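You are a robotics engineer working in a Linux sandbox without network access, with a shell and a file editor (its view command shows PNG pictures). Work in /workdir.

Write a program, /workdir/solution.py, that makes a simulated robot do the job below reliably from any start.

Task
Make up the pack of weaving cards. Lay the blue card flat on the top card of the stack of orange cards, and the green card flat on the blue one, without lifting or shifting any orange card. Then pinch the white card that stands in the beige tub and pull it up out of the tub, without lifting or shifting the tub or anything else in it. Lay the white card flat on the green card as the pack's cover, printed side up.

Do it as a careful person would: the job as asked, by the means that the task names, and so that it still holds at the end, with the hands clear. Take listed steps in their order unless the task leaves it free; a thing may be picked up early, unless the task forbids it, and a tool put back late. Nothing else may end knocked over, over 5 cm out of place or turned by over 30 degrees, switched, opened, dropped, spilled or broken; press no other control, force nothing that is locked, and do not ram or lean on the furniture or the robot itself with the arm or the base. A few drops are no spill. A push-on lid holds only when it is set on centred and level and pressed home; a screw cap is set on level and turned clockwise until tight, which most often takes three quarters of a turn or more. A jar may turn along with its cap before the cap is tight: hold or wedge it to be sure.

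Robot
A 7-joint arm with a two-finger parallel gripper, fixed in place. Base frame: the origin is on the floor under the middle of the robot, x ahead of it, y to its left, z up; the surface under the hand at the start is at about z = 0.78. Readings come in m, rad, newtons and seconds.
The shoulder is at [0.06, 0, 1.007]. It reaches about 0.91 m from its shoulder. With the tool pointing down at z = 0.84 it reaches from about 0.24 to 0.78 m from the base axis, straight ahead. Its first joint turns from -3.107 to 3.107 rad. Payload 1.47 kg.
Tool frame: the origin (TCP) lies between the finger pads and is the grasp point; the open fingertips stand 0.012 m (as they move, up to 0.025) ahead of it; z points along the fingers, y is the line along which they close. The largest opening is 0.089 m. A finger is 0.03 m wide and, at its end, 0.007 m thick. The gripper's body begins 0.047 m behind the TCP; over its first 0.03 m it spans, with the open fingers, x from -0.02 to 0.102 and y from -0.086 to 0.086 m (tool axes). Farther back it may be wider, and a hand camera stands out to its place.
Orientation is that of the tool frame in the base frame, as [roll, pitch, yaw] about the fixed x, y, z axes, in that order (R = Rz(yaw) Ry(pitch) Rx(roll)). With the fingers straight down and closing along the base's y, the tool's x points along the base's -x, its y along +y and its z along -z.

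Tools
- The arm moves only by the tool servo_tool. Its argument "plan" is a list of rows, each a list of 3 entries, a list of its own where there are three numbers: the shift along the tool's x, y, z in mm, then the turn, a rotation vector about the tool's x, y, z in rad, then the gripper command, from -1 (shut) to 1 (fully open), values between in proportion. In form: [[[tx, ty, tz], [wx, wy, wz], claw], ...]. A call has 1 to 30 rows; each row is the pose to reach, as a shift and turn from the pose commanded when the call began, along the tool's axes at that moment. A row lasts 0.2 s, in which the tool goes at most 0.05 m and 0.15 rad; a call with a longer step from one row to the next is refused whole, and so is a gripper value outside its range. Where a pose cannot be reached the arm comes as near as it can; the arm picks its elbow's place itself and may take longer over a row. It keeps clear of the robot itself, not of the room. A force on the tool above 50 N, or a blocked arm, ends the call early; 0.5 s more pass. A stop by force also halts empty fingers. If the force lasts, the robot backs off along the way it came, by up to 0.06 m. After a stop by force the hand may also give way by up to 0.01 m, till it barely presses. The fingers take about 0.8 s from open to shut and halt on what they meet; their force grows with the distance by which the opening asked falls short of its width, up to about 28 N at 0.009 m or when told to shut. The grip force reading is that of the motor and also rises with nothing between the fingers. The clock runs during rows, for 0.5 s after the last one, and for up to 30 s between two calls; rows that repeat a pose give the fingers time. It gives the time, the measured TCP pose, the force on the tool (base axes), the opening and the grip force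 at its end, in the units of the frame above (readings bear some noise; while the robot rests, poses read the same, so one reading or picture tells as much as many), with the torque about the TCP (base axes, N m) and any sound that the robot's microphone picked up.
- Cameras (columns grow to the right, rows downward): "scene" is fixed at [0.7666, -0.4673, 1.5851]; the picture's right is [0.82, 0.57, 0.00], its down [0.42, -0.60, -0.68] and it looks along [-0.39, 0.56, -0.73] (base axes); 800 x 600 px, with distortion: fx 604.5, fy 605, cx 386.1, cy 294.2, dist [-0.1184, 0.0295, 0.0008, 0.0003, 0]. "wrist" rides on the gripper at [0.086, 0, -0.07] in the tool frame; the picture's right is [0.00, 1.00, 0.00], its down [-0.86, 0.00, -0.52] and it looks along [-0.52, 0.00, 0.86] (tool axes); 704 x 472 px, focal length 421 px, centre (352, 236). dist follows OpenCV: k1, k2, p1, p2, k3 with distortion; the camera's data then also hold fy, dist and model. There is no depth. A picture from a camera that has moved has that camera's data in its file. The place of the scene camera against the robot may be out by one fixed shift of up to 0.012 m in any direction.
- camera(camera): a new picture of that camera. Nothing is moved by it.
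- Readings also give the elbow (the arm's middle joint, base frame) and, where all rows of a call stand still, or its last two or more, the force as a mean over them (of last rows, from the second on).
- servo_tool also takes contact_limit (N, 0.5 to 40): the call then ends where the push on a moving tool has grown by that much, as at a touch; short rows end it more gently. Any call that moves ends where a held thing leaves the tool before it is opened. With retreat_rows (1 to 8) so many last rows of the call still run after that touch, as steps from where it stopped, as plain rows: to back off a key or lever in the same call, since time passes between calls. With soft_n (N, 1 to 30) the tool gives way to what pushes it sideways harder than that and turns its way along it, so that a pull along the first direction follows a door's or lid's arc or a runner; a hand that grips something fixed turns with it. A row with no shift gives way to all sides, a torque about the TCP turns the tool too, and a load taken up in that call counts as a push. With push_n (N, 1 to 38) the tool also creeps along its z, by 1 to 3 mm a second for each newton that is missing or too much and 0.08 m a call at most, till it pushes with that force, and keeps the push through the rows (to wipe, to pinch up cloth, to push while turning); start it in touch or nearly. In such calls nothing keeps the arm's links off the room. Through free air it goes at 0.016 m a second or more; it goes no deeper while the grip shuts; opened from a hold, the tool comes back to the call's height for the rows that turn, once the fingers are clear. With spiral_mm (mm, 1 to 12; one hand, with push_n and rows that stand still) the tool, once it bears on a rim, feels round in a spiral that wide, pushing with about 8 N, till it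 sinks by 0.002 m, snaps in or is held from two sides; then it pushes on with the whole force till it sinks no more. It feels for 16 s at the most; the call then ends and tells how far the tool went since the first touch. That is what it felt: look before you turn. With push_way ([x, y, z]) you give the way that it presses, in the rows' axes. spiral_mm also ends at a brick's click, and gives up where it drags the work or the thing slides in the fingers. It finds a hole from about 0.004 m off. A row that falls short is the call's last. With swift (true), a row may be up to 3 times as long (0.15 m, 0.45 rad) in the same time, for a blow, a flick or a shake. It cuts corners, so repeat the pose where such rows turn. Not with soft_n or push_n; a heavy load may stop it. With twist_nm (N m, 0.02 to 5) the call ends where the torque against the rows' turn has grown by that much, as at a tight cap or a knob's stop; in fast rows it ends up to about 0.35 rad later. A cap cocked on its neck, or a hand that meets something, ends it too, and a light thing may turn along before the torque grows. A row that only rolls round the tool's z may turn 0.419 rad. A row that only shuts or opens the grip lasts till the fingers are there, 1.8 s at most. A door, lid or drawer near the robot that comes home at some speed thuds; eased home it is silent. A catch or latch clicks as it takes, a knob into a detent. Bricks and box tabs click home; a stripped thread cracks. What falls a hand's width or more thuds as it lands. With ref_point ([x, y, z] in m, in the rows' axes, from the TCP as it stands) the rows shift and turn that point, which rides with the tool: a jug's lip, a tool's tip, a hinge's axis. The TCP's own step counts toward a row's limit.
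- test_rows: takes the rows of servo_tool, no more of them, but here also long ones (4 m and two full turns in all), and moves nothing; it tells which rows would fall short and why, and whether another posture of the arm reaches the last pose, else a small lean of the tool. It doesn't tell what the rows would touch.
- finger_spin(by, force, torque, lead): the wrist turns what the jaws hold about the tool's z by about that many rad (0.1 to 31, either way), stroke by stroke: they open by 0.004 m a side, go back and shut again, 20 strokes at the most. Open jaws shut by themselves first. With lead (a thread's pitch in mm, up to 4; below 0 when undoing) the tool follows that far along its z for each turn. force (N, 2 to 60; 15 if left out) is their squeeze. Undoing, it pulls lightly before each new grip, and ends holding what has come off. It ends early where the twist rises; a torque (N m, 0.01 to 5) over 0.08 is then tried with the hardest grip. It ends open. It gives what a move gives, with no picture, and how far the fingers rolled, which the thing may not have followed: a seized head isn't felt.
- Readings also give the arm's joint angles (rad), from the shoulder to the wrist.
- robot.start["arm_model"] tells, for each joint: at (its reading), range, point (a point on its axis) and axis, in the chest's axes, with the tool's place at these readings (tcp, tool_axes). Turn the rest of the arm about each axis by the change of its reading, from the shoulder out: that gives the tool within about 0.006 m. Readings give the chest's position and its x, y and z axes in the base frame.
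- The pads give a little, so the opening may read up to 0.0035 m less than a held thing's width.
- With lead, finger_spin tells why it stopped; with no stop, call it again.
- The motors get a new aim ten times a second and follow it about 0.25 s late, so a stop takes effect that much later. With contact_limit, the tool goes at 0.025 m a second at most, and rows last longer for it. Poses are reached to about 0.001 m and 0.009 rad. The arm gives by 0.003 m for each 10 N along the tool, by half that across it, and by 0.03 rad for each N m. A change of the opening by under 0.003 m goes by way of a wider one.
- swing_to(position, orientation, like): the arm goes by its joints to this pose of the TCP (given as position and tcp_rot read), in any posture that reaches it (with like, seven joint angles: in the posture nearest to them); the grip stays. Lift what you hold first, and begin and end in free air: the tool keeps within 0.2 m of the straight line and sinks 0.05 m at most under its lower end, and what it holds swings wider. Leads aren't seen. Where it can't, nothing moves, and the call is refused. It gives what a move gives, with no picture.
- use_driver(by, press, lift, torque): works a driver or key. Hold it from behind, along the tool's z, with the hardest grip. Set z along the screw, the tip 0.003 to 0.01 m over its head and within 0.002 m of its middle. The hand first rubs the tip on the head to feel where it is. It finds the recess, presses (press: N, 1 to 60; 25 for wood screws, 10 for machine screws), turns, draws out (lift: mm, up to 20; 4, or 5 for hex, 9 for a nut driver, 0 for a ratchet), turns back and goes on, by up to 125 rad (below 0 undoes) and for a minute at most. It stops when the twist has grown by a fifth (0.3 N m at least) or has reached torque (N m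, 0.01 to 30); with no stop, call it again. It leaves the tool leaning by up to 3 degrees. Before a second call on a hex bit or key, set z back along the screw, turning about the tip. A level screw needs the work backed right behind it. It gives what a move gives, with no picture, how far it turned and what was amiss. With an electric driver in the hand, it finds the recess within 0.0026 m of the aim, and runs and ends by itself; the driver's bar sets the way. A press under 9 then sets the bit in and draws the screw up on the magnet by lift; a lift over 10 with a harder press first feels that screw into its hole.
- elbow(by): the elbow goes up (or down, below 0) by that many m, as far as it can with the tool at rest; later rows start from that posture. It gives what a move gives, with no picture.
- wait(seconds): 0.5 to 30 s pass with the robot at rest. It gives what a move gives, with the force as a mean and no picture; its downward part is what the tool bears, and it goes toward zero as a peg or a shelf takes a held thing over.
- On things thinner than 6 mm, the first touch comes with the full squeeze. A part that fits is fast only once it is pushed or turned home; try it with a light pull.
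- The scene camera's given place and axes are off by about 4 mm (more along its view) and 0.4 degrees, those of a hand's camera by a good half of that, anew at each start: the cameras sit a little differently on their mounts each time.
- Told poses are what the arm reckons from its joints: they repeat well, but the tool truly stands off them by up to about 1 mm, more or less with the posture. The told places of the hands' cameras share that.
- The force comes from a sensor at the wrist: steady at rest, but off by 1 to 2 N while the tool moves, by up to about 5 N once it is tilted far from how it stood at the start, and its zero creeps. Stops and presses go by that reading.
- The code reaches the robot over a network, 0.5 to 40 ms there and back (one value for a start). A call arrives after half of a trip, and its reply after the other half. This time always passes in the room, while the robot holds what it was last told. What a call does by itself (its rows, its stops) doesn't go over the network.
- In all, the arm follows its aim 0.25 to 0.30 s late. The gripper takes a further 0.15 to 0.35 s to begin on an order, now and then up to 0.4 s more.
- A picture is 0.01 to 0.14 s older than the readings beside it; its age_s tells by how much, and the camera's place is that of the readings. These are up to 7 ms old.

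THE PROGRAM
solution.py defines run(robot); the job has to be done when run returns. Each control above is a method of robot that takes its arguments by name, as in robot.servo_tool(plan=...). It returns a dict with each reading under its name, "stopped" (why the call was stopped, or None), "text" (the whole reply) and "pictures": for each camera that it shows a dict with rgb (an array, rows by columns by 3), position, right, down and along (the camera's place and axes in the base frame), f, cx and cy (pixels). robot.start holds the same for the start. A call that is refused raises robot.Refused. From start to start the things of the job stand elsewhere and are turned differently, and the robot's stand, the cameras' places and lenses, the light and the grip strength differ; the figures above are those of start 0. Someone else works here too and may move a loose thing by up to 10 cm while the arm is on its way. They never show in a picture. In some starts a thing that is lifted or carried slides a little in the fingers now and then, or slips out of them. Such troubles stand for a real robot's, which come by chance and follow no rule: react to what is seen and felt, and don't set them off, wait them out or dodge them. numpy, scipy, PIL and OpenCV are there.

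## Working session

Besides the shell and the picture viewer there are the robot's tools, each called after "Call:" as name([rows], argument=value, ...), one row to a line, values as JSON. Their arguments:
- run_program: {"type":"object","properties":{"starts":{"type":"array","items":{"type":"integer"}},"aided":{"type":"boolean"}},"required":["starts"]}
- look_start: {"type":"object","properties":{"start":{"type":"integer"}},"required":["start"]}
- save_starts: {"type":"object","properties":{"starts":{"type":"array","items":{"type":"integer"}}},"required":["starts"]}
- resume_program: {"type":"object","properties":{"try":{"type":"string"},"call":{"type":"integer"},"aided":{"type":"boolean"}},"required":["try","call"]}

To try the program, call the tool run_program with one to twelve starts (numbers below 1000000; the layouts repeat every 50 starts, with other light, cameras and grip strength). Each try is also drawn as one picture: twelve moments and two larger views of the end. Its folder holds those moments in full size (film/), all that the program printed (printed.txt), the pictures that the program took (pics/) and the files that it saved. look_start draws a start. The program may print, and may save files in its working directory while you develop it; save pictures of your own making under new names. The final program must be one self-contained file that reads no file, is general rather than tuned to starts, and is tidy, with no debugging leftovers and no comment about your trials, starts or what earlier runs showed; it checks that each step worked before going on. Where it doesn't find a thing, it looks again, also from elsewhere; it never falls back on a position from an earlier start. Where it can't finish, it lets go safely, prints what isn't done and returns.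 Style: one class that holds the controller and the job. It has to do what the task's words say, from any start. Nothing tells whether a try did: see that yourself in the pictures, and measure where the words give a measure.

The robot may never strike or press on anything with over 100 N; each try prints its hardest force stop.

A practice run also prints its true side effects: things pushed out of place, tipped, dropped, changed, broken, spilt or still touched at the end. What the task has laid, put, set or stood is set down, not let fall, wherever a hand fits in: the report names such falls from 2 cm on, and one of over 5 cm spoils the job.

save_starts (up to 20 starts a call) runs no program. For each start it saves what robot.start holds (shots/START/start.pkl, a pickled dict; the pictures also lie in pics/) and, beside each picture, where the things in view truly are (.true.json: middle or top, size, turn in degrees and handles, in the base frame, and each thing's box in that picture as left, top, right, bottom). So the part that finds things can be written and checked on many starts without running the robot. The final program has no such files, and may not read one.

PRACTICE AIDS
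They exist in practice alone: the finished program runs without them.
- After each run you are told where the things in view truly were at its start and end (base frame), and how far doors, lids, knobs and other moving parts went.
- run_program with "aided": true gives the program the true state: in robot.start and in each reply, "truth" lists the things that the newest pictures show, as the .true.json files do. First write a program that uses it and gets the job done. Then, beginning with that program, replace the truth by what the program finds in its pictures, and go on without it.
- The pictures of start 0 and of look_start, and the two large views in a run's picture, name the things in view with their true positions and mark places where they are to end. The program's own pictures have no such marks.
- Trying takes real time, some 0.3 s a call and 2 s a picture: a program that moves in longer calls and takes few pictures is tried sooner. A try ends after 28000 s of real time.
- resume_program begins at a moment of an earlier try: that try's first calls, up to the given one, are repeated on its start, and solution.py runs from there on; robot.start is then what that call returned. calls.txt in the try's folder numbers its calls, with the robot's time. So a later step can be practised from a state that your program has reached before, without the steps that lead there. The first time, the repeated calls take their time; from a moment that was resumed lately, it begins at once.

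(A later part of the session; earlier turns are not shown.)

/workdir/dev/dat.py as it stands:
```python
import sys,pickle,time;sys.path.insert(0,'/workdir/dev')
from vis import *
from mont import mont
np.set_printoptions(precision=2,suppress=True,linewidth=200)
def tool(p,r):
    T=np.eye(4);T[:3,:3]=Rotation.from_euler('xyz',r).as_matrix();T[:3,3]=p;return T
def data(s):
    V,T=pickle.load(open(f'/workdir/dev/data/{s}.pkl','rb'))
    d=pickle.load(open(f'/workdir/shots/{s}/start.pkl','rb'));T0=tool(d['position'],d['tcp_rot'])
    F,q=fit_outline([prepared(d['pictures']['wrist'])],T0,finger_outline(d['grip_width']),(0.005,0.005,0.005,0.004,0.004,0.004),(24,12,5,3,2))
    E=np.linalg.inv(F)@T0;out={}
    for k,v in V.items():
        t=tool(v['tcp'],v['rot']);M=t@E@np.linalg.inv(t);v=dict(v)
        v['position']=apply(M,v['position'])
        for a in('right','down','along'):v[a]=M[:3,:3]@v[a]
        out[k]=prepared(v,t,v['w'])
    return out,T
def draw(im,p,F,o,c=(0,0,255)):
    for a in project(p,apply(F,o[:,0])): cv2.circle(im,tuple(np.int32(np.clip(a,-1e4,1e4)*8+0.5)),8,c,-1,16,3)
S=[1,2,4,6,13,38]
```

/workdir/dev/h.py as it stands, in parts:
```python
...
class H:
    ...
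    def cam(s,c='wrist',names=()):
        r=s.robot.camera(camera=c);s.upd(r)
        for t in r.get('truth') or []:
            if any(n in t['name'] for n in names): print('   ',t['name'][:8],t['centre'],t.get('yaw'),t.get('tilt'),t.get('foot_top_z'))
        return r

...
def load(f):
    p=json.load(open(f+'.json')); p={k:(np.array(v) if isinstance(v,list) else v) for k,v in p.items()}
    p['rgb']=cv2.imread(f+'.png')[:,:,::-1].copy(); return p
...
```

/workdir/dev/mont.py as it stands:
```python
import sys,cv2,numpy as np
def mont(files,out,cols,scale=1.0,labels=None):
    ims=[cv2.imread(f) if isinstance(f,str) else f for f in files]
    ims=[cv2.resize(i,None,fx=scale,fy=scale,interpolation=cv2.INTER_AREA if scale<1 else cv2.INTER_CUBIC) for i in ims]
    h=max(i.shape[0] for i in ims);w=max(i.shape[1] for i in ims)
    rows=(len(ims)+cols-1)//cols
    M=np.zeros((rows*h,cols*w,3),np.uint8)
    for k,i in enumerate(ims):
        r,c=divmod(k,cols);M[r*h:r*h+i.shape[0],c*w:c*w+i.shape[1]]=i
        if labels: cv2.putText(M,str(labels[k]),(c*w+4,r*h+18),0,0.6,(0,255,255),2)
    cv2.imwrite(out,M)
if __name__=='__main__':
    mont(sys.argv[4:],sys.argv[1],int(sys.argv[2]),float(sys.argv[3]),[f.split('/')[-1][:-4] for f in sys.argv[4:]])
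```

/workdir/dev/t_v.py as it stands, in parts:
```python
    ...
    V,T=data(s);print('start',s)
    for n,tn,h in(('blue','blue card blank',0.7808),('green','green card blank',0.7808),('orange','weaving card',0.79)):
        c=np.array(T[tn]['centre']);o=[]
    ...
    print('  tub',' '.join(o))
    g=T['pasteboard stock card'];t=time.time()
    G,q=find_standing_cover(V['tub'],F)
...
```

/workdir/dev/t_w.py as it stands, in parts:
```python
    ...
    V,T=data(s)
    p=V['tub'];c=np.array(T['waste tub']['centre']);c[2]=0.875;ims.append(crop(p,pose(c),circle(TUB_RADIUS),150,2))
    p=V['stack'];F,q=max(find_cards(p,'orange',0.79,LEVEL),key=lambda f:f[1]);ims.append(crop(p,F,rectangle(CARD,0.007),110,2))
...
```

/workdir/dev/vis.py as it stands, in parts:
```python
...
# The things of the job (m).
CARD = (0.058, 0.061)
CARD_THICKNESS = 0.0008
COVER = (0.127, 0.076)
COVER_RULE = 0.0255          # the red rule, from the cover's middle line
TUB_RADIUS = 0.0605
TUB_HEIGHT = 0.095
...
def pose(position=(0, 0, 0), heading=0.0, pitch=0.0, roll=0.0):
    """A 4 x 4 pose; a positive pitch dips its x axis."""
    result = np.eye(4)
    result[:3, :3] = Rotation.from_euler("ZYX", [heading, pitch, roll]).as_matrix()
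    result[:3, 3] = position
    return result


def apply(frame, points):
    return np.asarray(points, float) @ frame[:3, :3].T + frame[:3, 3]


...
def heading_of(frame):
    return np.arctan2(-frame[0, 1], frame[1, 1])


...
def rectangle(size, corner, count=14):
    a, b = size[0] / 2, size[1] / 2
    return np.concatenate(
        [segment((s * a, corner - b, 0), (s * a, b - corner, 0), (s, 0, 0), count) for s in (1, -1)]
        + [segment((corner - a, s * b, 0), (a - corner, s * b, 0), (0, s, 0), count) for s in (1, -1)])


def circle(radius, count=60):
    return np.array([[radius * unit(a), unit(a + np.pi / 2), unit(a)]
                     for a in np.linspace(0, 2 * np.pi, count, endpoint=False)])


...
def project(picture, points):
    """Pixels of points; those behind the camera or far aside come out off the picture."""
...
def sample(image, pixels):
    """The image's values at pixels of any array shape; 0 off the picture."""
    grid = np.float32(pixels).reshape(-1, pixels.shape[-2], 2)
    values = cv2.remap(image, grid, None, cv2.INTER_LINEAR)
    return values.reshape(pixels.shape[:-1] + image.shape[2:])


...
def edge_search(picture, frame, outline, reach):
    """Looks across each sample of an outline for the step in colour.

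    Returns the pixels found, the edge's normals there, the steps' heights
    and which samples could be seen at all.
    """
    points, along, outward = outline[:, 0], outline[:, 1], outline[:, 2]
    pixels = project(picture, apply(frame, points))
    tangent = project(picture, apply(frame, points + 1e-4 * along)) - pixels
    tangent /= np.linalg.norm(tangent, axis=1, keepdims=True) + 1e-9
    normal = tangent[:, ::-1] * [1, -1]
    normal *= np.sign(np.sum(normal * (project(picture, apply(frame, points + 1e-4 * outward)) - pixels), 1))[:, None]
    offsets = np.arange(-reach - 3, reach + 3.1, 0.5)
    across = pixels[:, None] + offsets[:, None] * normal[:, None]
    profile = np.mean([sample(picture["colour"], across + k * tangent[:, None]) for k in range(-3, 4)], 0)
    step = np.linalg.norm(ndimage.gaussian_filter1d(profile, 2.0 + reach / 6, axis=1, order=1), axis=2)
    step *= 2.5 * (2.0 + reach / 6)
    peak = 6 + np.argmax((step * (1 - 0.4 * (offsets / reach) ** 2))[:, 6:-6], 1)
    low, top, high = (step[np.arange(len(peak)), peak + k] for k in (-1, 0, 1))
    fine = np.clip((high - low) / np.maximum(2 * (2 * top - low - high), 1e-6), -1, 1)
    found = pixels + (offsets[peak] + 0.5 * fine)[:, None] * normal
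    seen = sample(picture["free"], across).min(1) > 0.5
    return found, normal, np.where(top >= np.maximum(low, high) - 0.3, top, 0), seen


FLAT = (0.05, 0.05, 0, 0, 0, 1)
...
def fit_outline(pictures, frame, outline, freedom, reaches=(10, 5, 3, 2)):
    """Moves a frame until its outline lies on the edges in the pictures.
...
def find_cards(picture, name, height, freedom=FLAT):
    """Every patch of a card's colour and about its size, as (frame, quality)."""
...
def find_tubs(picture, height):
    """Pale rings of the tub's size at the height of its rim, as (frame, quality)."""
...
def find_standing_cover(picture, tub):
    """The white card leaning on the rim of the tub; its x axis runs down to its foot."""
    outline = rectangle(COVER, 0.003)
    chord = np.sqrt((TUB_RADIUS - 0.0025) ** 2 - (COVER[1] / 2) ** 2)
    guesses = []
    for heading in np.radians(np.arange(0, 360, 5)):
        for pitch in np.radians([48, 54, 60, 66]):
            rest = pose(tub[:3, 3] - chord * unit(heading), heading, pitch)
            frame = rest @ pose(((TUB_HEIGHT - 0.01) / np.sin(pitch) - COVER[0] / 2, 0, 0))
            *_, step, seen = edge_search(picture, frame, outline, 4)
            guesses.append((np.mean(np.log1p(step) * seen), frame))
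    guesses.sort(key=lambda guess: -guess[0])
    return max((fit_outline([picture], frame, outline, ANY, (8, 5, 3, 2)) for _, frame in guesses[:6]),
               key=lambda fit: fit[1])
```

View /workdir/dev/a.png

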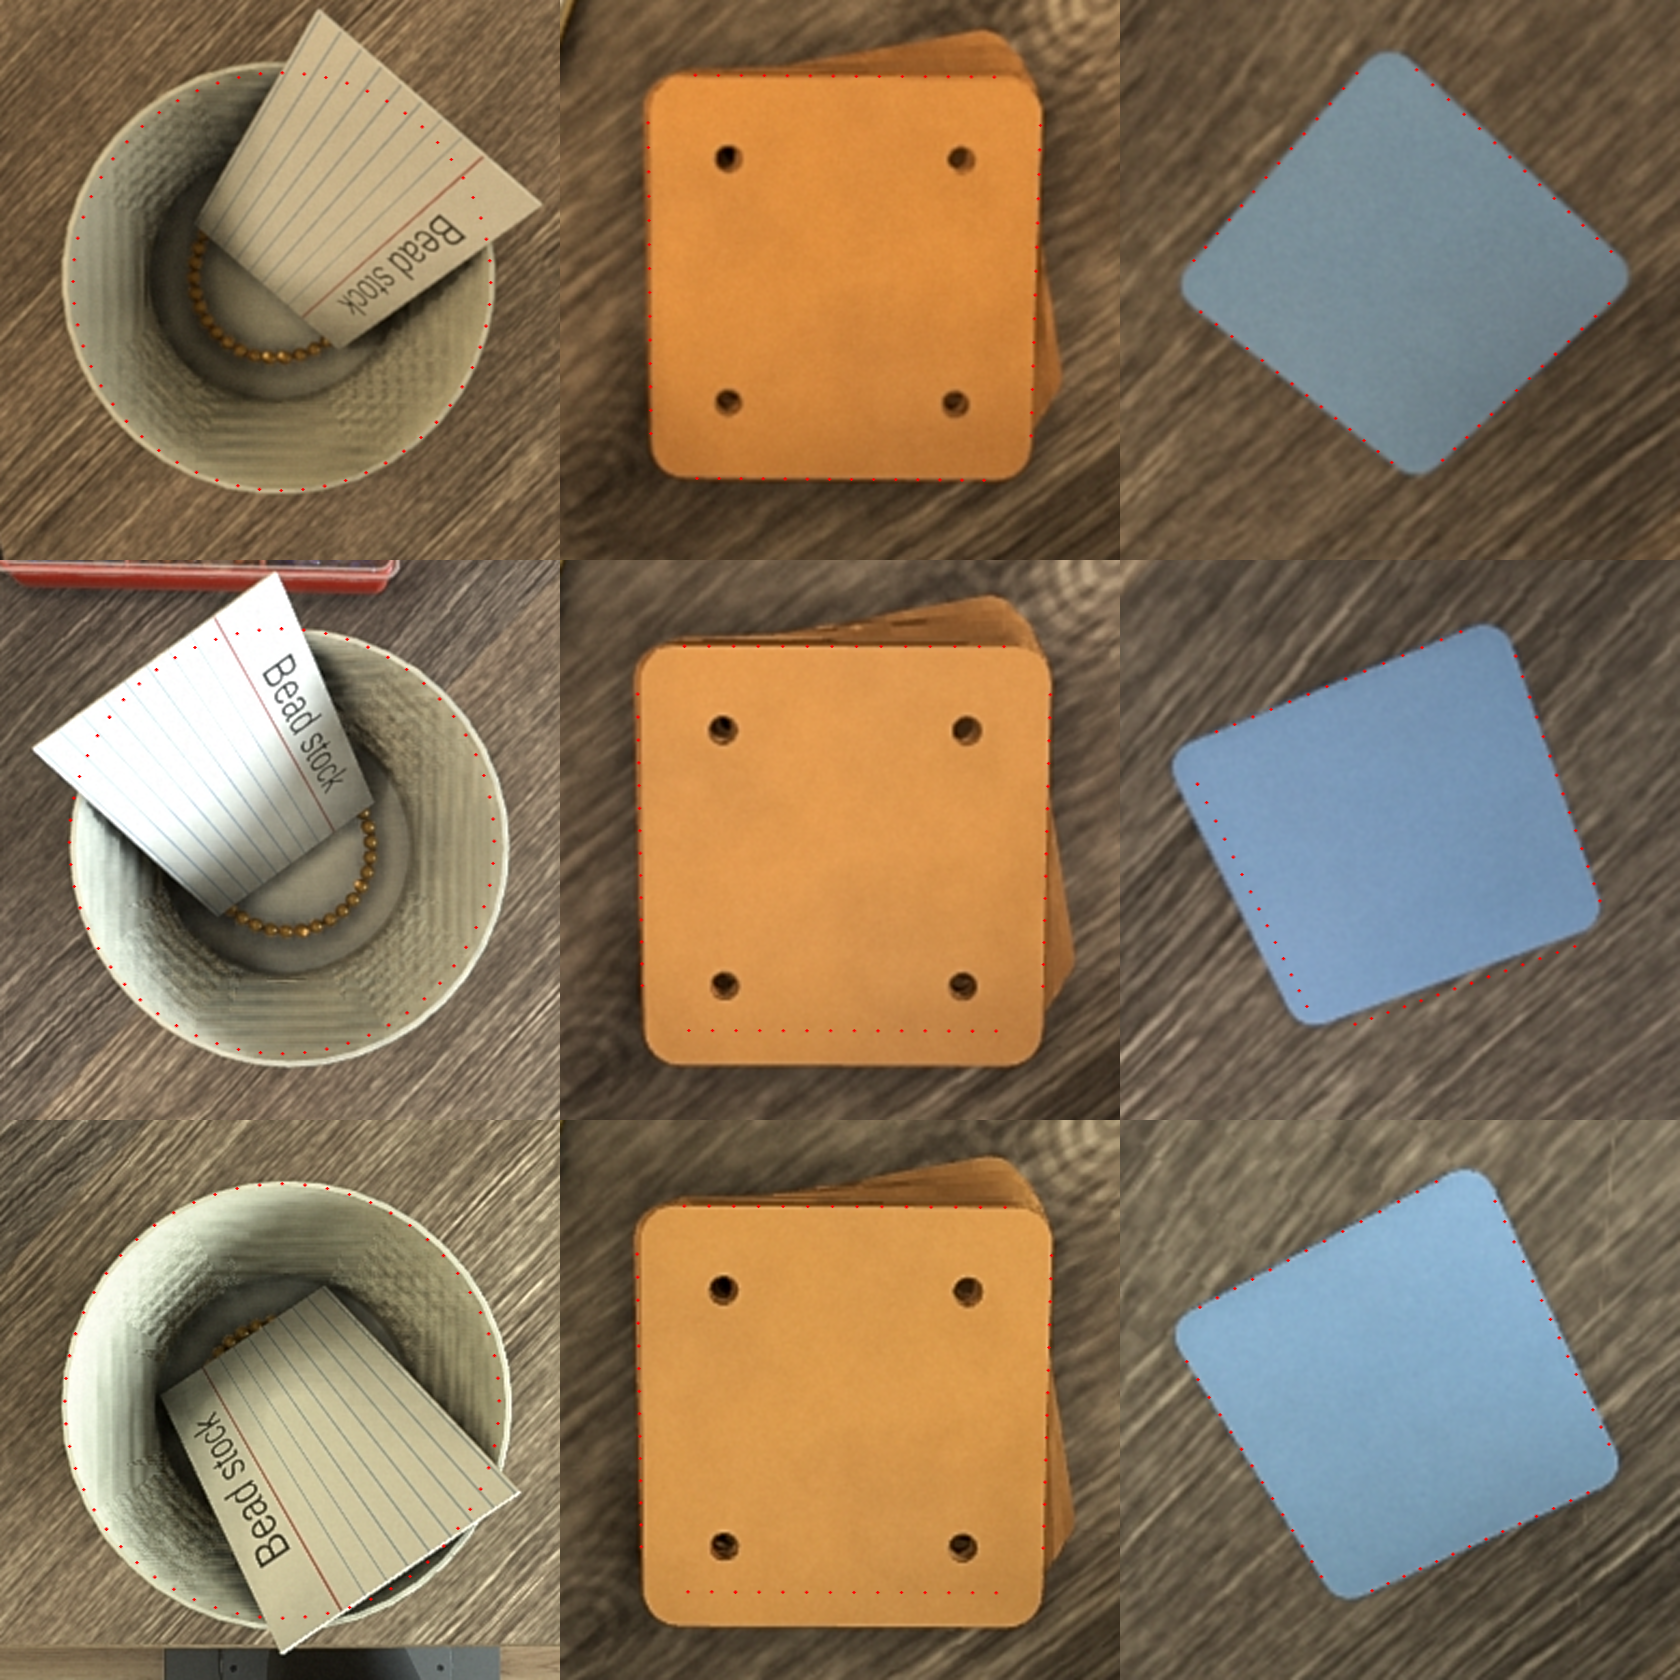

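```bash
cd /workdir/dev && cat > t_sz.py <<'E'
from dat import *
def resid(p,F,o,reach):
    f,n,st,seen=edge_search(p,F,o,reach);px=project(p,apply(F,o[:,0]))
    sc=np.sum((project(p,apply(F,o[:,0]+1e-3*o[:,2]))-px)*n,1)
    r=np.sum((f-px)*n,1)/sc;r[~seen]=np.nan;return r
for s in S:
    V,T=data(s);o=[]
    for n,tn,k,h in(('blue','blue card blank','blue',.7808),('green','green card blank','green',.7808),('orange','weaving card','stack',.7896)):
        c=np.array(T[tn]['centre']);c[2]=h;p=V[k];F,q=max(find_cards(p,n,h),key=lambda f:f[1]);F=pose(F[:3,3],np.radians(T[tn]['yaw']))
        r=np.nanmedian(resid(p,F,rectangle(CARD,0.007),10).reshape(4,-1),1);o.append(np.array([58+r[0]+r[1],61+r[2]+r[3]]))
    c=np.array(T['waste tub']['centre']);c[2]=0.875
    r=resid(V['tub'],pose(c,np.radians(T['waste tub']['yaw'])),circle(0.063,24),10)
    g=T['pasteboard stock card'];G=pose(g['centre'],np.radians(g['yaw']),np.radians(g['tilt']))
    rr=np.nanmedian(resid(V['tub'],G,rectangle(COVER,0.003),10).reshape(4,-1),1)
    print(s,*o,'tub',63+(r[:12]+r[12:])/2,'cover',76+rr[2]+rr[3],rr,g['tilt'],g['foot_top_z'])
E
python3 t_sz.py 2>/dev/null
```

```text
1 [58.31 61.21] [58.32 61.07] [58.7  61.45] tub [62.81 62.66 62.72 62.78 61.29 65.66 64.71 65.69 61.57 62.86 62.76 62.73] cover 76.74350939629541 [ 6.96  0.87 -0.1   0.85] 60 [0.79, 0.9]
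2 [58.62 61.25] [58.45 61.02] [58.93 61.68] tub [62.84 62.73 62.78 62.8  63.58 65.8  64.61 65.41 62.06 62.87 62.9  62.86] cover 76.93576187350118 [ 0.45  0.95 -1.55  2.49] 60 [0.79, 0.9]
4 [58.71 61.31] [58.52 61.26] [58.92 61.19] tub [62.4  62.46 62.38 62.46 65.72 65.36 64.45 65.67 66.25 62.57 62.51 62.39] cover 78.05626592397589 [ 7.3  -3.62  1.77  0.28] 60 [0.79, 0.9]
6 [58.5  61.15] [58.32 61.08] [58.78 60.98] tub [62.77 62.66 62.66 62.82 65.2  65.68 64.52 65.68 61.59 62.76 62.69 62.72] cover 77.02643399133622 [2.15 0.19 0.06 0.96] 60 [0.79, 0.9]
13 [58.41 61.03] [58.47 61.3 ] [58.68 61.36] tub [62.7  62.64 62.65 62.76 64.17 65.82 64.58 65.65 61.58 62.7  62.66 62.62] cover 77.08628357901017 [ 3.   -0.34  1.21 -0.12] 60 [0.79, 0.9]
38 [58.72 61.38] [58.53 61.26] [59.14 61.42] tub [62.7  62.62 62.65 62.67 63.92 60.5  61.61 60.83 63.81 62.72 62.6  62.66] cover 76.44709354842205 [-1.78  2.43  0.05  0.4 ] 49 [0.79, 0.887]
```

```bash
cd /workdir/dev && cat > t_d.py <<'E'
from dat import *
import vis
V,T=data(4);p=V['blue'];tn='blue card blank'
F=pose(np.r_[T[tn]['centre'][:2],.7808],np.radians(T[tn]['yaw']));o=rectangle((0.0584,0.0612),0.007)
for R in [(13,),(13,6),(13,6,3),(13,6,3,2)]:
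    G,q=fit_outline([p],F,o,FLAT,R);print((G[:3,3]-F[:3,3])*1000,np.degrees(heading_of(G)-heading_of(F)),q)
    f,n,st,seen=edge_search(p,G,o,R[-1]);r=np.sum((f-project(p,apply(G,o[:,0])))*n,1);print(r.reshape(4,-1));print(st.reshape(4,-1).round())
E
python3 t_d.py
```

```text
[-1.13 -2.38  0.  ] -0.42824486116958266 0.8392857142857143
[[ 0.21  0.13  0.16  0.46  0.44  0.33  0.01  0.24  0.78  0.16  0.25  0.2   0.4   0.13]
 [-0.    0.02  0.09  0.3  -0.19  0.07  0.15  0.23  0.23  0.11  0.43  0.28  0.11  0.21]
 [ 0.05  0.04  0.06 -0.24 -0.09  0.02  0.11  0.05  0.02 -0.1   0.17  0.13  0.21  0.15]
 [ 0.19  0.15  0.15  0.22  0.15  0.04  0.1   0.09  0.17  0.11  0.37  0.15  0.12  0.03]]
[[127. 114. 108. 119. 123. 124. 124. 103. 116. 121. 120. 113. 116. 114.]
 [131. 131. 111. 114. 104. 138. 146. 140. 135. 126. 134. 121. 110. 113.]
 [138. 117. 133. 119. 102. 118. 103. 100. 112. 101. 112. 121. 100. 111.]
 [129. 111. 156. 138. 144. 133. 141. 128. 138. 141. 125. 124. 132. 132.]]
[-1.15 -2.35  0.  ] -0.33533759369387717 1.0
[[ 0.26  0.13  0.17  0.39  0.39  0.34  0.16  0.09  0.76  0.2   0.29  0.18  0.48  0.23]
 [ 0.18  0.16  0.13  0.33 -0.08  0.26  0.23  0.29  0.28  0.19  0.4   0.29  0.15  0.2 ]
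 [ 0.18  0.13  0.18 -0.05 -0.03  0.11  0.14  0.07  0.08 -0.    0.18  0.17  0.2   0.16]
 [ 0.12  0.04  0.12  0.11  0.1   0.05  0.09  0.01  0.13  0.15  0.33  0.17  0.17  0.1 ]]
[[127. 113. 107. 112. 117. 120. 126.  98. 103. 119. 116. 109. 111. 111.]
 [125. 124. 103. 104. 101.   0. 140. 132. 127. 124. 125. 114. 105. 107.]
 [132. 110. 125. 119.  97. 112.  98.  95. 108.  98. 104. 118.  94. 106.]
 [124. 106. 152. 132. 138. 128. 134. 121. 130. 137. 116. 118. 126. 129.]]
[-1.16 -2.36  0.  ] -0.3252114216087052 0.9285714285714286
[[ 0.28  0.13  0.19  0.35  0.36  0.3   0.21  0.05  0.67  0.21  0.27  0.16  0.46  0.24]
 [ 0.24  0.21  0.15  0.33  0.    0.32  0.28  0.34  0.32  0.26  0.4   0.32  0.22  0.21]
 [ 0.18  0.12  0.18 -0.02 -0.02  0.12  0.13  0.08  0.08  0.02  0.16  0.18  0.19  0.16]
 [ 0.12  0.04  0.13  0.1   0.11  0.08  0.1   0.    0.13  0.16  0.32  0.18  0.18  0.13]]
[[  0. 111. 105. 107. 113.   0. 124.  96.  95. 116.   0. 106. 105. 108.]
 [120. 118.  99.  97. 100. 131.   0. 127. 122. 120. 120. 109. 101. 103.]
 [128. 105. 120. 117.  94. 108.  95.  91. 104.  95.  99. 114.  90. 102.]
 [118. 102. 147. 126. 133. 123. 128. 116. 125. 132. 110. 113. 121. 126.]]
[-1.19 -2.37  0.  ] -0.3646685103766511 0.8035714285714286
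[[ 0.27  0.11  0.17  0.31  0.33  0.24  0.18  0.01  0.58  0.16  0.2   0.09  0.38  0.18]
 [ 0.27  0.25  0.19  0.36  0.07  0.38  0.34  0.4   0.38  0.34  0.47  0.4   0.33  0.32]
 [ 0.14  0.09  0.15 -0.03 -0.04  0.11  0.12  0.08  0.08  0.03  0.17  0.19  0.2   0.18]
 [ 0.15  0.07  0.16  0.11  0.13  0.09  0.11  0.01  0.13  0.16  0.3   0.16  0.17  0.12]]
[[  0. 110. 104.   0.   0. 112. 123.  95.  91. 115. 111. 105. 102. 107.]
 [  0. 116.  96.   0.  99. 129.   0. 126. 119. 121. 118. 107.   0.   0.]
 [127. 103. 118. 115.  93. 107.  93.  90. 103.  93.  97. 112.  88. 100.]
 [115. 100. 145. 124. 130. 121. 126. 114. 122. 130.   0. 112. 119. 124.]]
```

```bash
cd /workdir/dev && python3 - <<'E'
s=open('vis.py').read()
s=s.replace('''    peak = 6 + np.argmax((step * (1 - 0.4 * (offsets / reach) ** 2))[:, 6:-6], 1)
''','''    crest = step * (step == ndimage.maximum_filter1d(step, 3, axis=1))
    peak = 6 + np.argmax((crest * (1 - 0.4 * (offsets / reach) ** 2))[:, 6:-6], 1)
''').replace("np.where(top >= np.maximum(low, high) - 0.3, top, 0), seen","crest[np.arange(len(peak)), peak], seen")
s=s.replace("CARD = (0.058, 0.061)","CARD = (0.0584, 0.0612)").replace("TUB_RADIUS = 0.0605","TUB_RADIUS = 0.0627").replace("COVER = (0.127, 0.076)","COVER = (0.127, 0.0764)").replace("(TUB_RADIUS - 0.0025)","(TUB_RADIUS - 0.0045)")
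open('vis.py','w').write(s)
E
python3 t_v.py
```

```text
start 1
  blue s0(0.9 1.2 0.8|0 q0.93) s1(1.0 0.5 0.8|0 q1.00) s2(0.6 1.2 0.8|0 q1.00) tub(6.9 3.7 0.8|0 q0.37) blue(-0.1 -0.1 0.8|0 q0.98) green(-24.0 -5.3 0.8|61 q0.19)
  green s1(0.9 0.5 0.8|0 q1.00) tub(0.4 0.5 0.8|0 q1.00) blue(-0.3 0.1 0.8|0 q1.00) green(-0.2 -0.2 0.8|0 q1.00)
  orange s1(-10.8 -0.5 1.0|1 q0.62) stack(-0.9 -0.4 1.2|-0 q0.95)
  edge 2.7 -0.29 q2.40 t0.4 | edge -0.2 q3.58 | green 0.7 q4.46 | blue 2.4 q1.85
  tub s0(0.6 0.5 q0.85) s1(0.6 -0.0 q0.92) s2(-15.7 -32.9 q0.51) s2(-3.6 -71.3 q0.51) s2(9.1 -44.1 q0.26) s2(26.4 -70.8 q0.45) s2(95.3 -70.0 q0.55) tub(0.1 0.1 q0.78)
  cover [-1.42  0.03  1.19] 0.1 -2.1 roll 0.1 q0.86 t0.4 | [-1.32 -0.24  0.86] 0.3 -2.2 roll -0.4 q0.76
start 2
  blue s0(2.0 1.2 0.8|-0 q1.00) s1(1.9 1.1 0.8|-0 q1.00) s2(1.5 1.4 0.8|-0 q1.00) blue(1.0 1.0 0.8|-0 q1.00) green(0.9 1.1 0.8|-0 q1.00)
  green s1(2.0 0.9 0.8|-0 q1.00) s2(1.9 1.4 0.8|-0 q1.00) tub(1.6 1.7 0.8|-0 q1.00) blue(-6.0 21.8 0.8|-74 q0.18) green(1.0 1.0 0.8|-0 q1.00)
  orange stack(0.8 1.1 1.8|-0 q0.98)
  edge 2.5 -0.00 q3.68 t0.4 | edge 1.2 q3.39 | green 3.1 q3.39 | blue 1.6 q1.97
  tub s0(-197.4 430.2 q0.32) s1(167.7 373.5 q0.42) s2(1.4 0.9 q0.80) tub(1.1 1.0 q0.78)
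  cover [1.22 1.65 2.07] 0.1 -0.3 roll -0.3 q1.00 t0.3 | [ 0.74  0.44 -0.53] 0.1 -0.8 roll 0.1 q0.61
start 4
  blue s0(-1.1 -3.2 0.8|-0 q1.00) s1(-238.1 -227.8 0.8|82 q0.24) s1(-1.6 -2.9 0.8|-0 q1.00) s2(-2.7 -2.9 0.8|-0 q1.00) tub(-1.9 -2.5 0.8|-0 q1.00) blue(-1.1 -2.3 0.8|-0 q1.00) edge(-226.0 11.4 0.8|-46 q0.15)
  green s0(-1.2 -3.2 0.8|0 q1.00) s1(-1.7 -2.7 0.8|0 q1.00) s2(-2.3 -2.6 0.8|1 q1.00) blue(-2.4 1.5 0.8|0 q0.51) green(-1.2 -2.1 0.8|0 q1.00) edge(-0.3 -2.9 0.8|1 q1.00)
  orange stack(-1.0 -2.6 1.2|-0 q0.96)
  edge -1.0 -0.00 q3.47 t0.4 | edge -0.1 q3.41 | green -0.4 q4.07 | blue -6.0 q2.22
  tub s0(-282.8 215.5 q0.33) s1(-1.7 -3.2 q0.65) s1(80.5 203.6 q0.42) s2(-0.3 -1.3 q0.60) tub(-1.8 -2.3 q0.78)
  cover [-2.28 -2.53  0.84] -0.0 -0.4 roll -0.2 q1.00 t0.3 | [-2.29 -2.61  1.87] 0.0 -0.2 roll -0.1 q0.86
start 6
  blue s0(1.3 -1.2 0.8|0 q1.00) blue(0.6 -1.0 0.8|-0 q1.00) green(0.4 -1.7 0.8|-0 q0.79) edge(0.8 -1.1 0.8|-0 q0.97)
  green s0(1.4 -1.1 0.8|1 q1.00) s1(0.9 -1.6 0.8|1 q1.00) blue(-23.1 5.1 0.8|-68 q0.20) green(0.6 -1.6 0.8|0 q1.00)
  orange stack(0.3 -1.2 0.7|-0 q0.93)
  edge 2.1 0.14 q3.68 t0.4 | edge 1.0 q3.10 | green 2.0 q1.84 | blue 1.9 q3.33
  tub s0(2.7 -4.0 q0.73) s0(6.0 41.4 q0.36) s1(1.1 -1.5 q0.90) s2(2.2 -0.3 q0.71) tub(0.6 -0.9 q0.78)
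  cover [ 0.12 -0.72  1.51] 0.0 -0.4 roll -0.0 q1.00 t0.3 | [-0.13 -0.8   0.62] 0.0 -0.5 roll 0.1 q0.99
start 13
  blue s0(-0.4 -0.7 0.8|0 q1.00) s1(-0.4 -0.9 0.8|0 q1.00) blue(-0.9 -0.8 0.8|-0 q1.00)
  green s2(-1.3 -0.7 0.8|0 q0.93) green(-0.6 -0.8 0.8|0 q1.00)
  orange s1(-1.1 -0.8 1.0|-0 q0.96) stack(-0.8 -0.3 1.4|-0 q0.98)
  edge 0.2 -0.14 q2.21 t0.4 | edge 0.5 q3.22 | green -4.5 q4.12 | blue 0.0 q2.40
  tub s0(139.2 453.5 q0.43) s0(140.2 550.4 q0.41) s1(176.0 409.3 q0.42) s1(177.2 460.4 q0.43) s2(-0.9 -1.4 q0.78) tub(-0.7 -0.8 q0.80)
  cover [-0.47 -1.15  1.02] 0.4 -0.5 roll -0.1 q1.00 t0.3 | [-0.98 -0.08  0.1 ] 0.4 -0.7 roll -0.0 q0.71
start 38
  blue s0(-1.9 -1.4 0.8|0 q1.00) s1(-2.3 -1.2 0.8|0 q1.00) s2(-1.9 -1.5 0.8|-0 q1.00) tub(-1.6 -1.3 0.8|0 q1.00) blue(-1.9 -1.2 0.8|0 q1.00)
  green s0(-2.3 -1.4 0.8|-0 q1.00) s1(-2.6 -1.0 0.8|-0 q1.00) s2(-2.0 -1.1 0.8|-0 q0.97) tub(-1.6 -1.1 0.8|-0 q1.00) green(-2.0 -0.4 0.8|-0 q1.00) edge(-2.2 10.8 0.8|89 q0.41)
  orange s1(-2.4 -0.9 1.0|-0 q0.96) stack(-1.5 -0.9 1.7|-0 q0.86)
  edge -2.0 -0.14 q2.21 t0.4 | edge -0.9 q3.33 | green -1.3 q5.02 | blue -2.4 q1.98
  tub s0(229.8 272.6 q0.41) s1(237.4 228.8 q0.38) s1(264.0 242.4 q0.40) s1(267.2 277.3 q0.47) s2(-2.3 1.1 q0.72) tub(-1.3 -1.4 q0.93)
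  cover [-1.03 -0.97  1.67] -0.1 -0.3 roll 0.4 q1.00 t0.3 | [-0.87 -1.03  1.18] -0.1 -0.6 roll 0.1 q0.96
```

```bash
cd /workdir/dev && cat > t_m.py <<'E'
from dat import *
def bare(p,pts):
    px=project(p,pts);seen=sample(p['free'],px)>0.5
    v=np.stack([sample(cv2.GaussianBlur(a,(0,0),2.5),px) for a in (p['red'],p['blue'],np.log(p['light']))],-1)
    d=np.abs(v-np.median(v[seen],0))/[0.085,0.11,0.6]
    return seen&(d.max(-1)<1),seen
ims=[]
x,y=np.meshgrid(np.arange(0.95,0.1,-0.005),np.arange(0.8,-0.7,-0.005),indexing='ij');pts=np.stack([x,y,0*x+0.78],-1)
for s in S:
    V,T=data(s);B=[bare(V[k],pts) for k in('s0','s1','s2')]
    b=np.any([a for a,_ in B],0);se=np.any([a for _,a in B],0)
    im=np.uint8(sample(V['s1']['colour'],project(V['s1'],pts)))[:,:,::-1].copy()
    m=np.uint8(np.dstack([b*255,b*255,se*255]))
    ims.append(np.hstack([im,m]))
    G,q=find_standing_cover(V['tub'],max(find_tubs(V['tub'],0.875),key=lambda f:f[1])[0])
    a,c=np.meshgrid(np.linspace(-0.05,0.02,30),np.arange(-0.033,0.033,0.00025),indexing='ij')
    for k in('tub','w0'):
        pr=np.log(sample(V[k]['colour'],project(V[k],apply(G,np.stack([a,c,0*a],-1)))).mean(0)+4)
        hp=pr-ndimage.gaussian_filter1d(pr,8,axis=0);print(s,k,'contrast %.3f'%hp.std(),'red at %.4f %.3f'%(c[0,np.argmax(hp[:,0]-hp[:,1])],np.max(hp[:,0]-hp[:,1])),end=' | ')
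    print()
mont(ims,'a.png',2,1.4)
E
python3 t_m.py; cd ..; python3 - <<'E'
import json,glob,numpy as np
for s in range(40):
    T={}
    for f in glob.glob(f'shots/{s}/pics/*.true.json'):
        d=json.load(open(f));d=d if isinstance(d,list) else d.get('things',d)
        for t in d:T[t['name']]=t
    g=T.get('pasteboard stock card')
    if g:
        c=g['centre'];tw=(g['yaw']-np.degrees(np.arctan2(c[1],c[0]-0.06))+180)%360-180
        print(s,round(tw),round(np.hypot(c[0],c[1]),2),g['tilt'],end=' | ')
E
grep -h "^mv\|^push\|^grip\|^press" runs/008_start0/printed.txt | head -30
```

```text
1 tub contrast 0.043 red at 0.0188 0.079 | 1 w0 contrast 0.057 red at 0.0190 0.160 | 
2 tub contrast 0.045 red at 0.0188 0.096 | 2 w0 contrast 0.059 red at 0.0205 0.177 | 
4 tub contrast 0.038 red at 0.0188 0.101 | 4 w0 contrast 0.064 red at 0.0183 0.210 | 
6 tub contrast 0.062 red at 0.0188 0.138 | 6 w0 contrast 0.081 red at 0.0183 0.283 | 
13 tub contrast 0.087 red at 0.0188 0.265 | 13 w0 contrast 0.110 red at 0.0175 0.499 | 
38 tub contrast 0.061 red at 0.0188 0.130 | 38 w0 contrast 0.081 red at 0.0185 0.268 | 
0 112 0.43 60 | 1 161 0.54 60 | 2 156 0.52 60 | 3 56 0.43 60 | 4 -155 0.6 60 | 5 8 0.35 60 | 6 -63 0.55 60 | 7 179 0.49 60 | 8 127 0.48 60 | 9 -52 0.51 60 | 10 11 0.41 60 | 11 79 0.39 60 | 12 -43 0.41 60 | 13 -126 0.45 60 | 14 -109 0.64 60 | 15 65 0.49 60 | 16 -96 0.37 60 | 17 -154 0.36 60 | 18 19 0.44 60 | 19 180 0.33 60 | 20 -35 0.53 60 | 21 163 0.32 60 | 22 -88 0.52 60 | 23 -117 0.5 60 | 24 -61 0.4 60 | 25 -129 0.46 60 | 26 140 0.43 60 | 27 75 0.56 60 | 28 17 0.37 60 | 29 -65 0.46 60 | 30 22 0.39 60 | 31 -174 0.6 60 | 32 179 0.46 60 | 33 -28 0.45 60 | 34 128 0.36 60 | 35 53 0.39 60 | 36 145 0.46 60 | 37 13 0.51 60 | 38 22 0.31 49 | 39 -30 0.38 60 | mv [0.5027, 0.1355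, 0.8106] F [0.0, 0.3, 0.0] w 0.0031 0.0  ['stops so far: 1, the hardest at 50 N']
grip -0.91 [0.5045, 0.1361, 0.8047] F [-5.4, -1.3, 17.3] w 0.0 3.0  ['stops so far: 1, the hardest at 50 N']
mv [0.4504, 0.1355, 0.8096] F [0.1, 0.1, -0.2] w 0.0303 0.0  ['stops so far: 1, the hardest at 50 N']
grip -0.32 [0.4508, 0.1357, 0.8055] F [-0.6, -0.1, 2.8] w 0.0303 0.0  ['stops so far: 1, the hardest at 50 N']
mv [0.4947, 0.1356, 0.8094] F [-0.1, 0.0, -0.2] w 0.0303 0.0  ['stops so far: 1, the hardest at 50 N']
grip -0.32 [0.495, 0.136, 0.8056] F [-0.7, -0.3, 2.9] w 0.0303 0.1  ['stops so far: 1, the hardest at 50 N']
mv [0.4608, 0.1374, 0.8095] F [0.2, -0.1, -0.3] w 0.0303 0.0  ['stops so far: 1, the hardest at 50 N']
grip -0.32 [0.4616, 0.1376, 0.8055] F [-1.0, -0.5, 3.5] w 0.0303 0.0  ['stops so far: 1, the hardest at 50 N']
mv [0.482, 0.1372, 0.8094] F [0.0, 0.4, -0.5] w 0.0303 0.0  ['stops so far: 1, the hardest at 50 N']
grip -0.32 [0.4827, 0.1372, 0.8053] F [-2.0, -0.2, 8.0] w 0.0303 0.4  ['stops so far: 1, the hardest at 50 N']
mv [0.4287, 0.1382, 0.8095] F [0.1, 0.4, -0.4] w 0.0303 0.0  ['stops so far: 1, the hardest at 50 N']
grip -0.32 [0.4295, 0.1383, 0.8053] F [-1.8, -0.2, 8.0] w 0.0303 0.7  ['stops so far: 1, the hardest at 50 N']
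mv [0.476, 0.1379, 0.8104] F [0.3, 0.4, -0.4] w 0.0303 0.1  ['stops so far: 1, the hardest at 50 N']
grip -0.32 [0.477, 0.1381, 0.8054] F [-1.6, 0.0, 7.5] w 0.0303 0.2  ['stops so far: 1, the hardest at 50 N']
mv [0.4394, 0.1387, 0.8093] F [0.0, 0.2, -0.3] w 0.0303 0.1  ['stops so far: 1, the hardest at 50 N']
grip -0.32 [0.441, 0.1396, 0.8051] F [-4.9, -0.6, 17.8] w 0.0313 2.4  ['stops so far: 1, the hardest at 50 N']
mv [0.4993, 0.1413, 0.8098] F [0.4, 0.3, 0.0] w 0.0303 0.1  ['stops so far: 1, the hardest at 50 N']
grip -0.32 [0.5009, 0.1423, 0.8051] F [-5.8, -0.8, 17.3] w 0.0313 1.8  ['stops so far: 1, the hardest at 50 N']
mv [0.4495, 0.1432, 0.8091] F [0.3, 0.3, -0.7] w 0.0296 0.0  ['stops so far: 1, the hardest at 50 N']
grip -0.32 [0.4512, 0.144, 0.8051] F [-5.4, -0.8, 17.8] w 0.0309 2.1  ['stops so far: 1, the hardest at 50 N']
```

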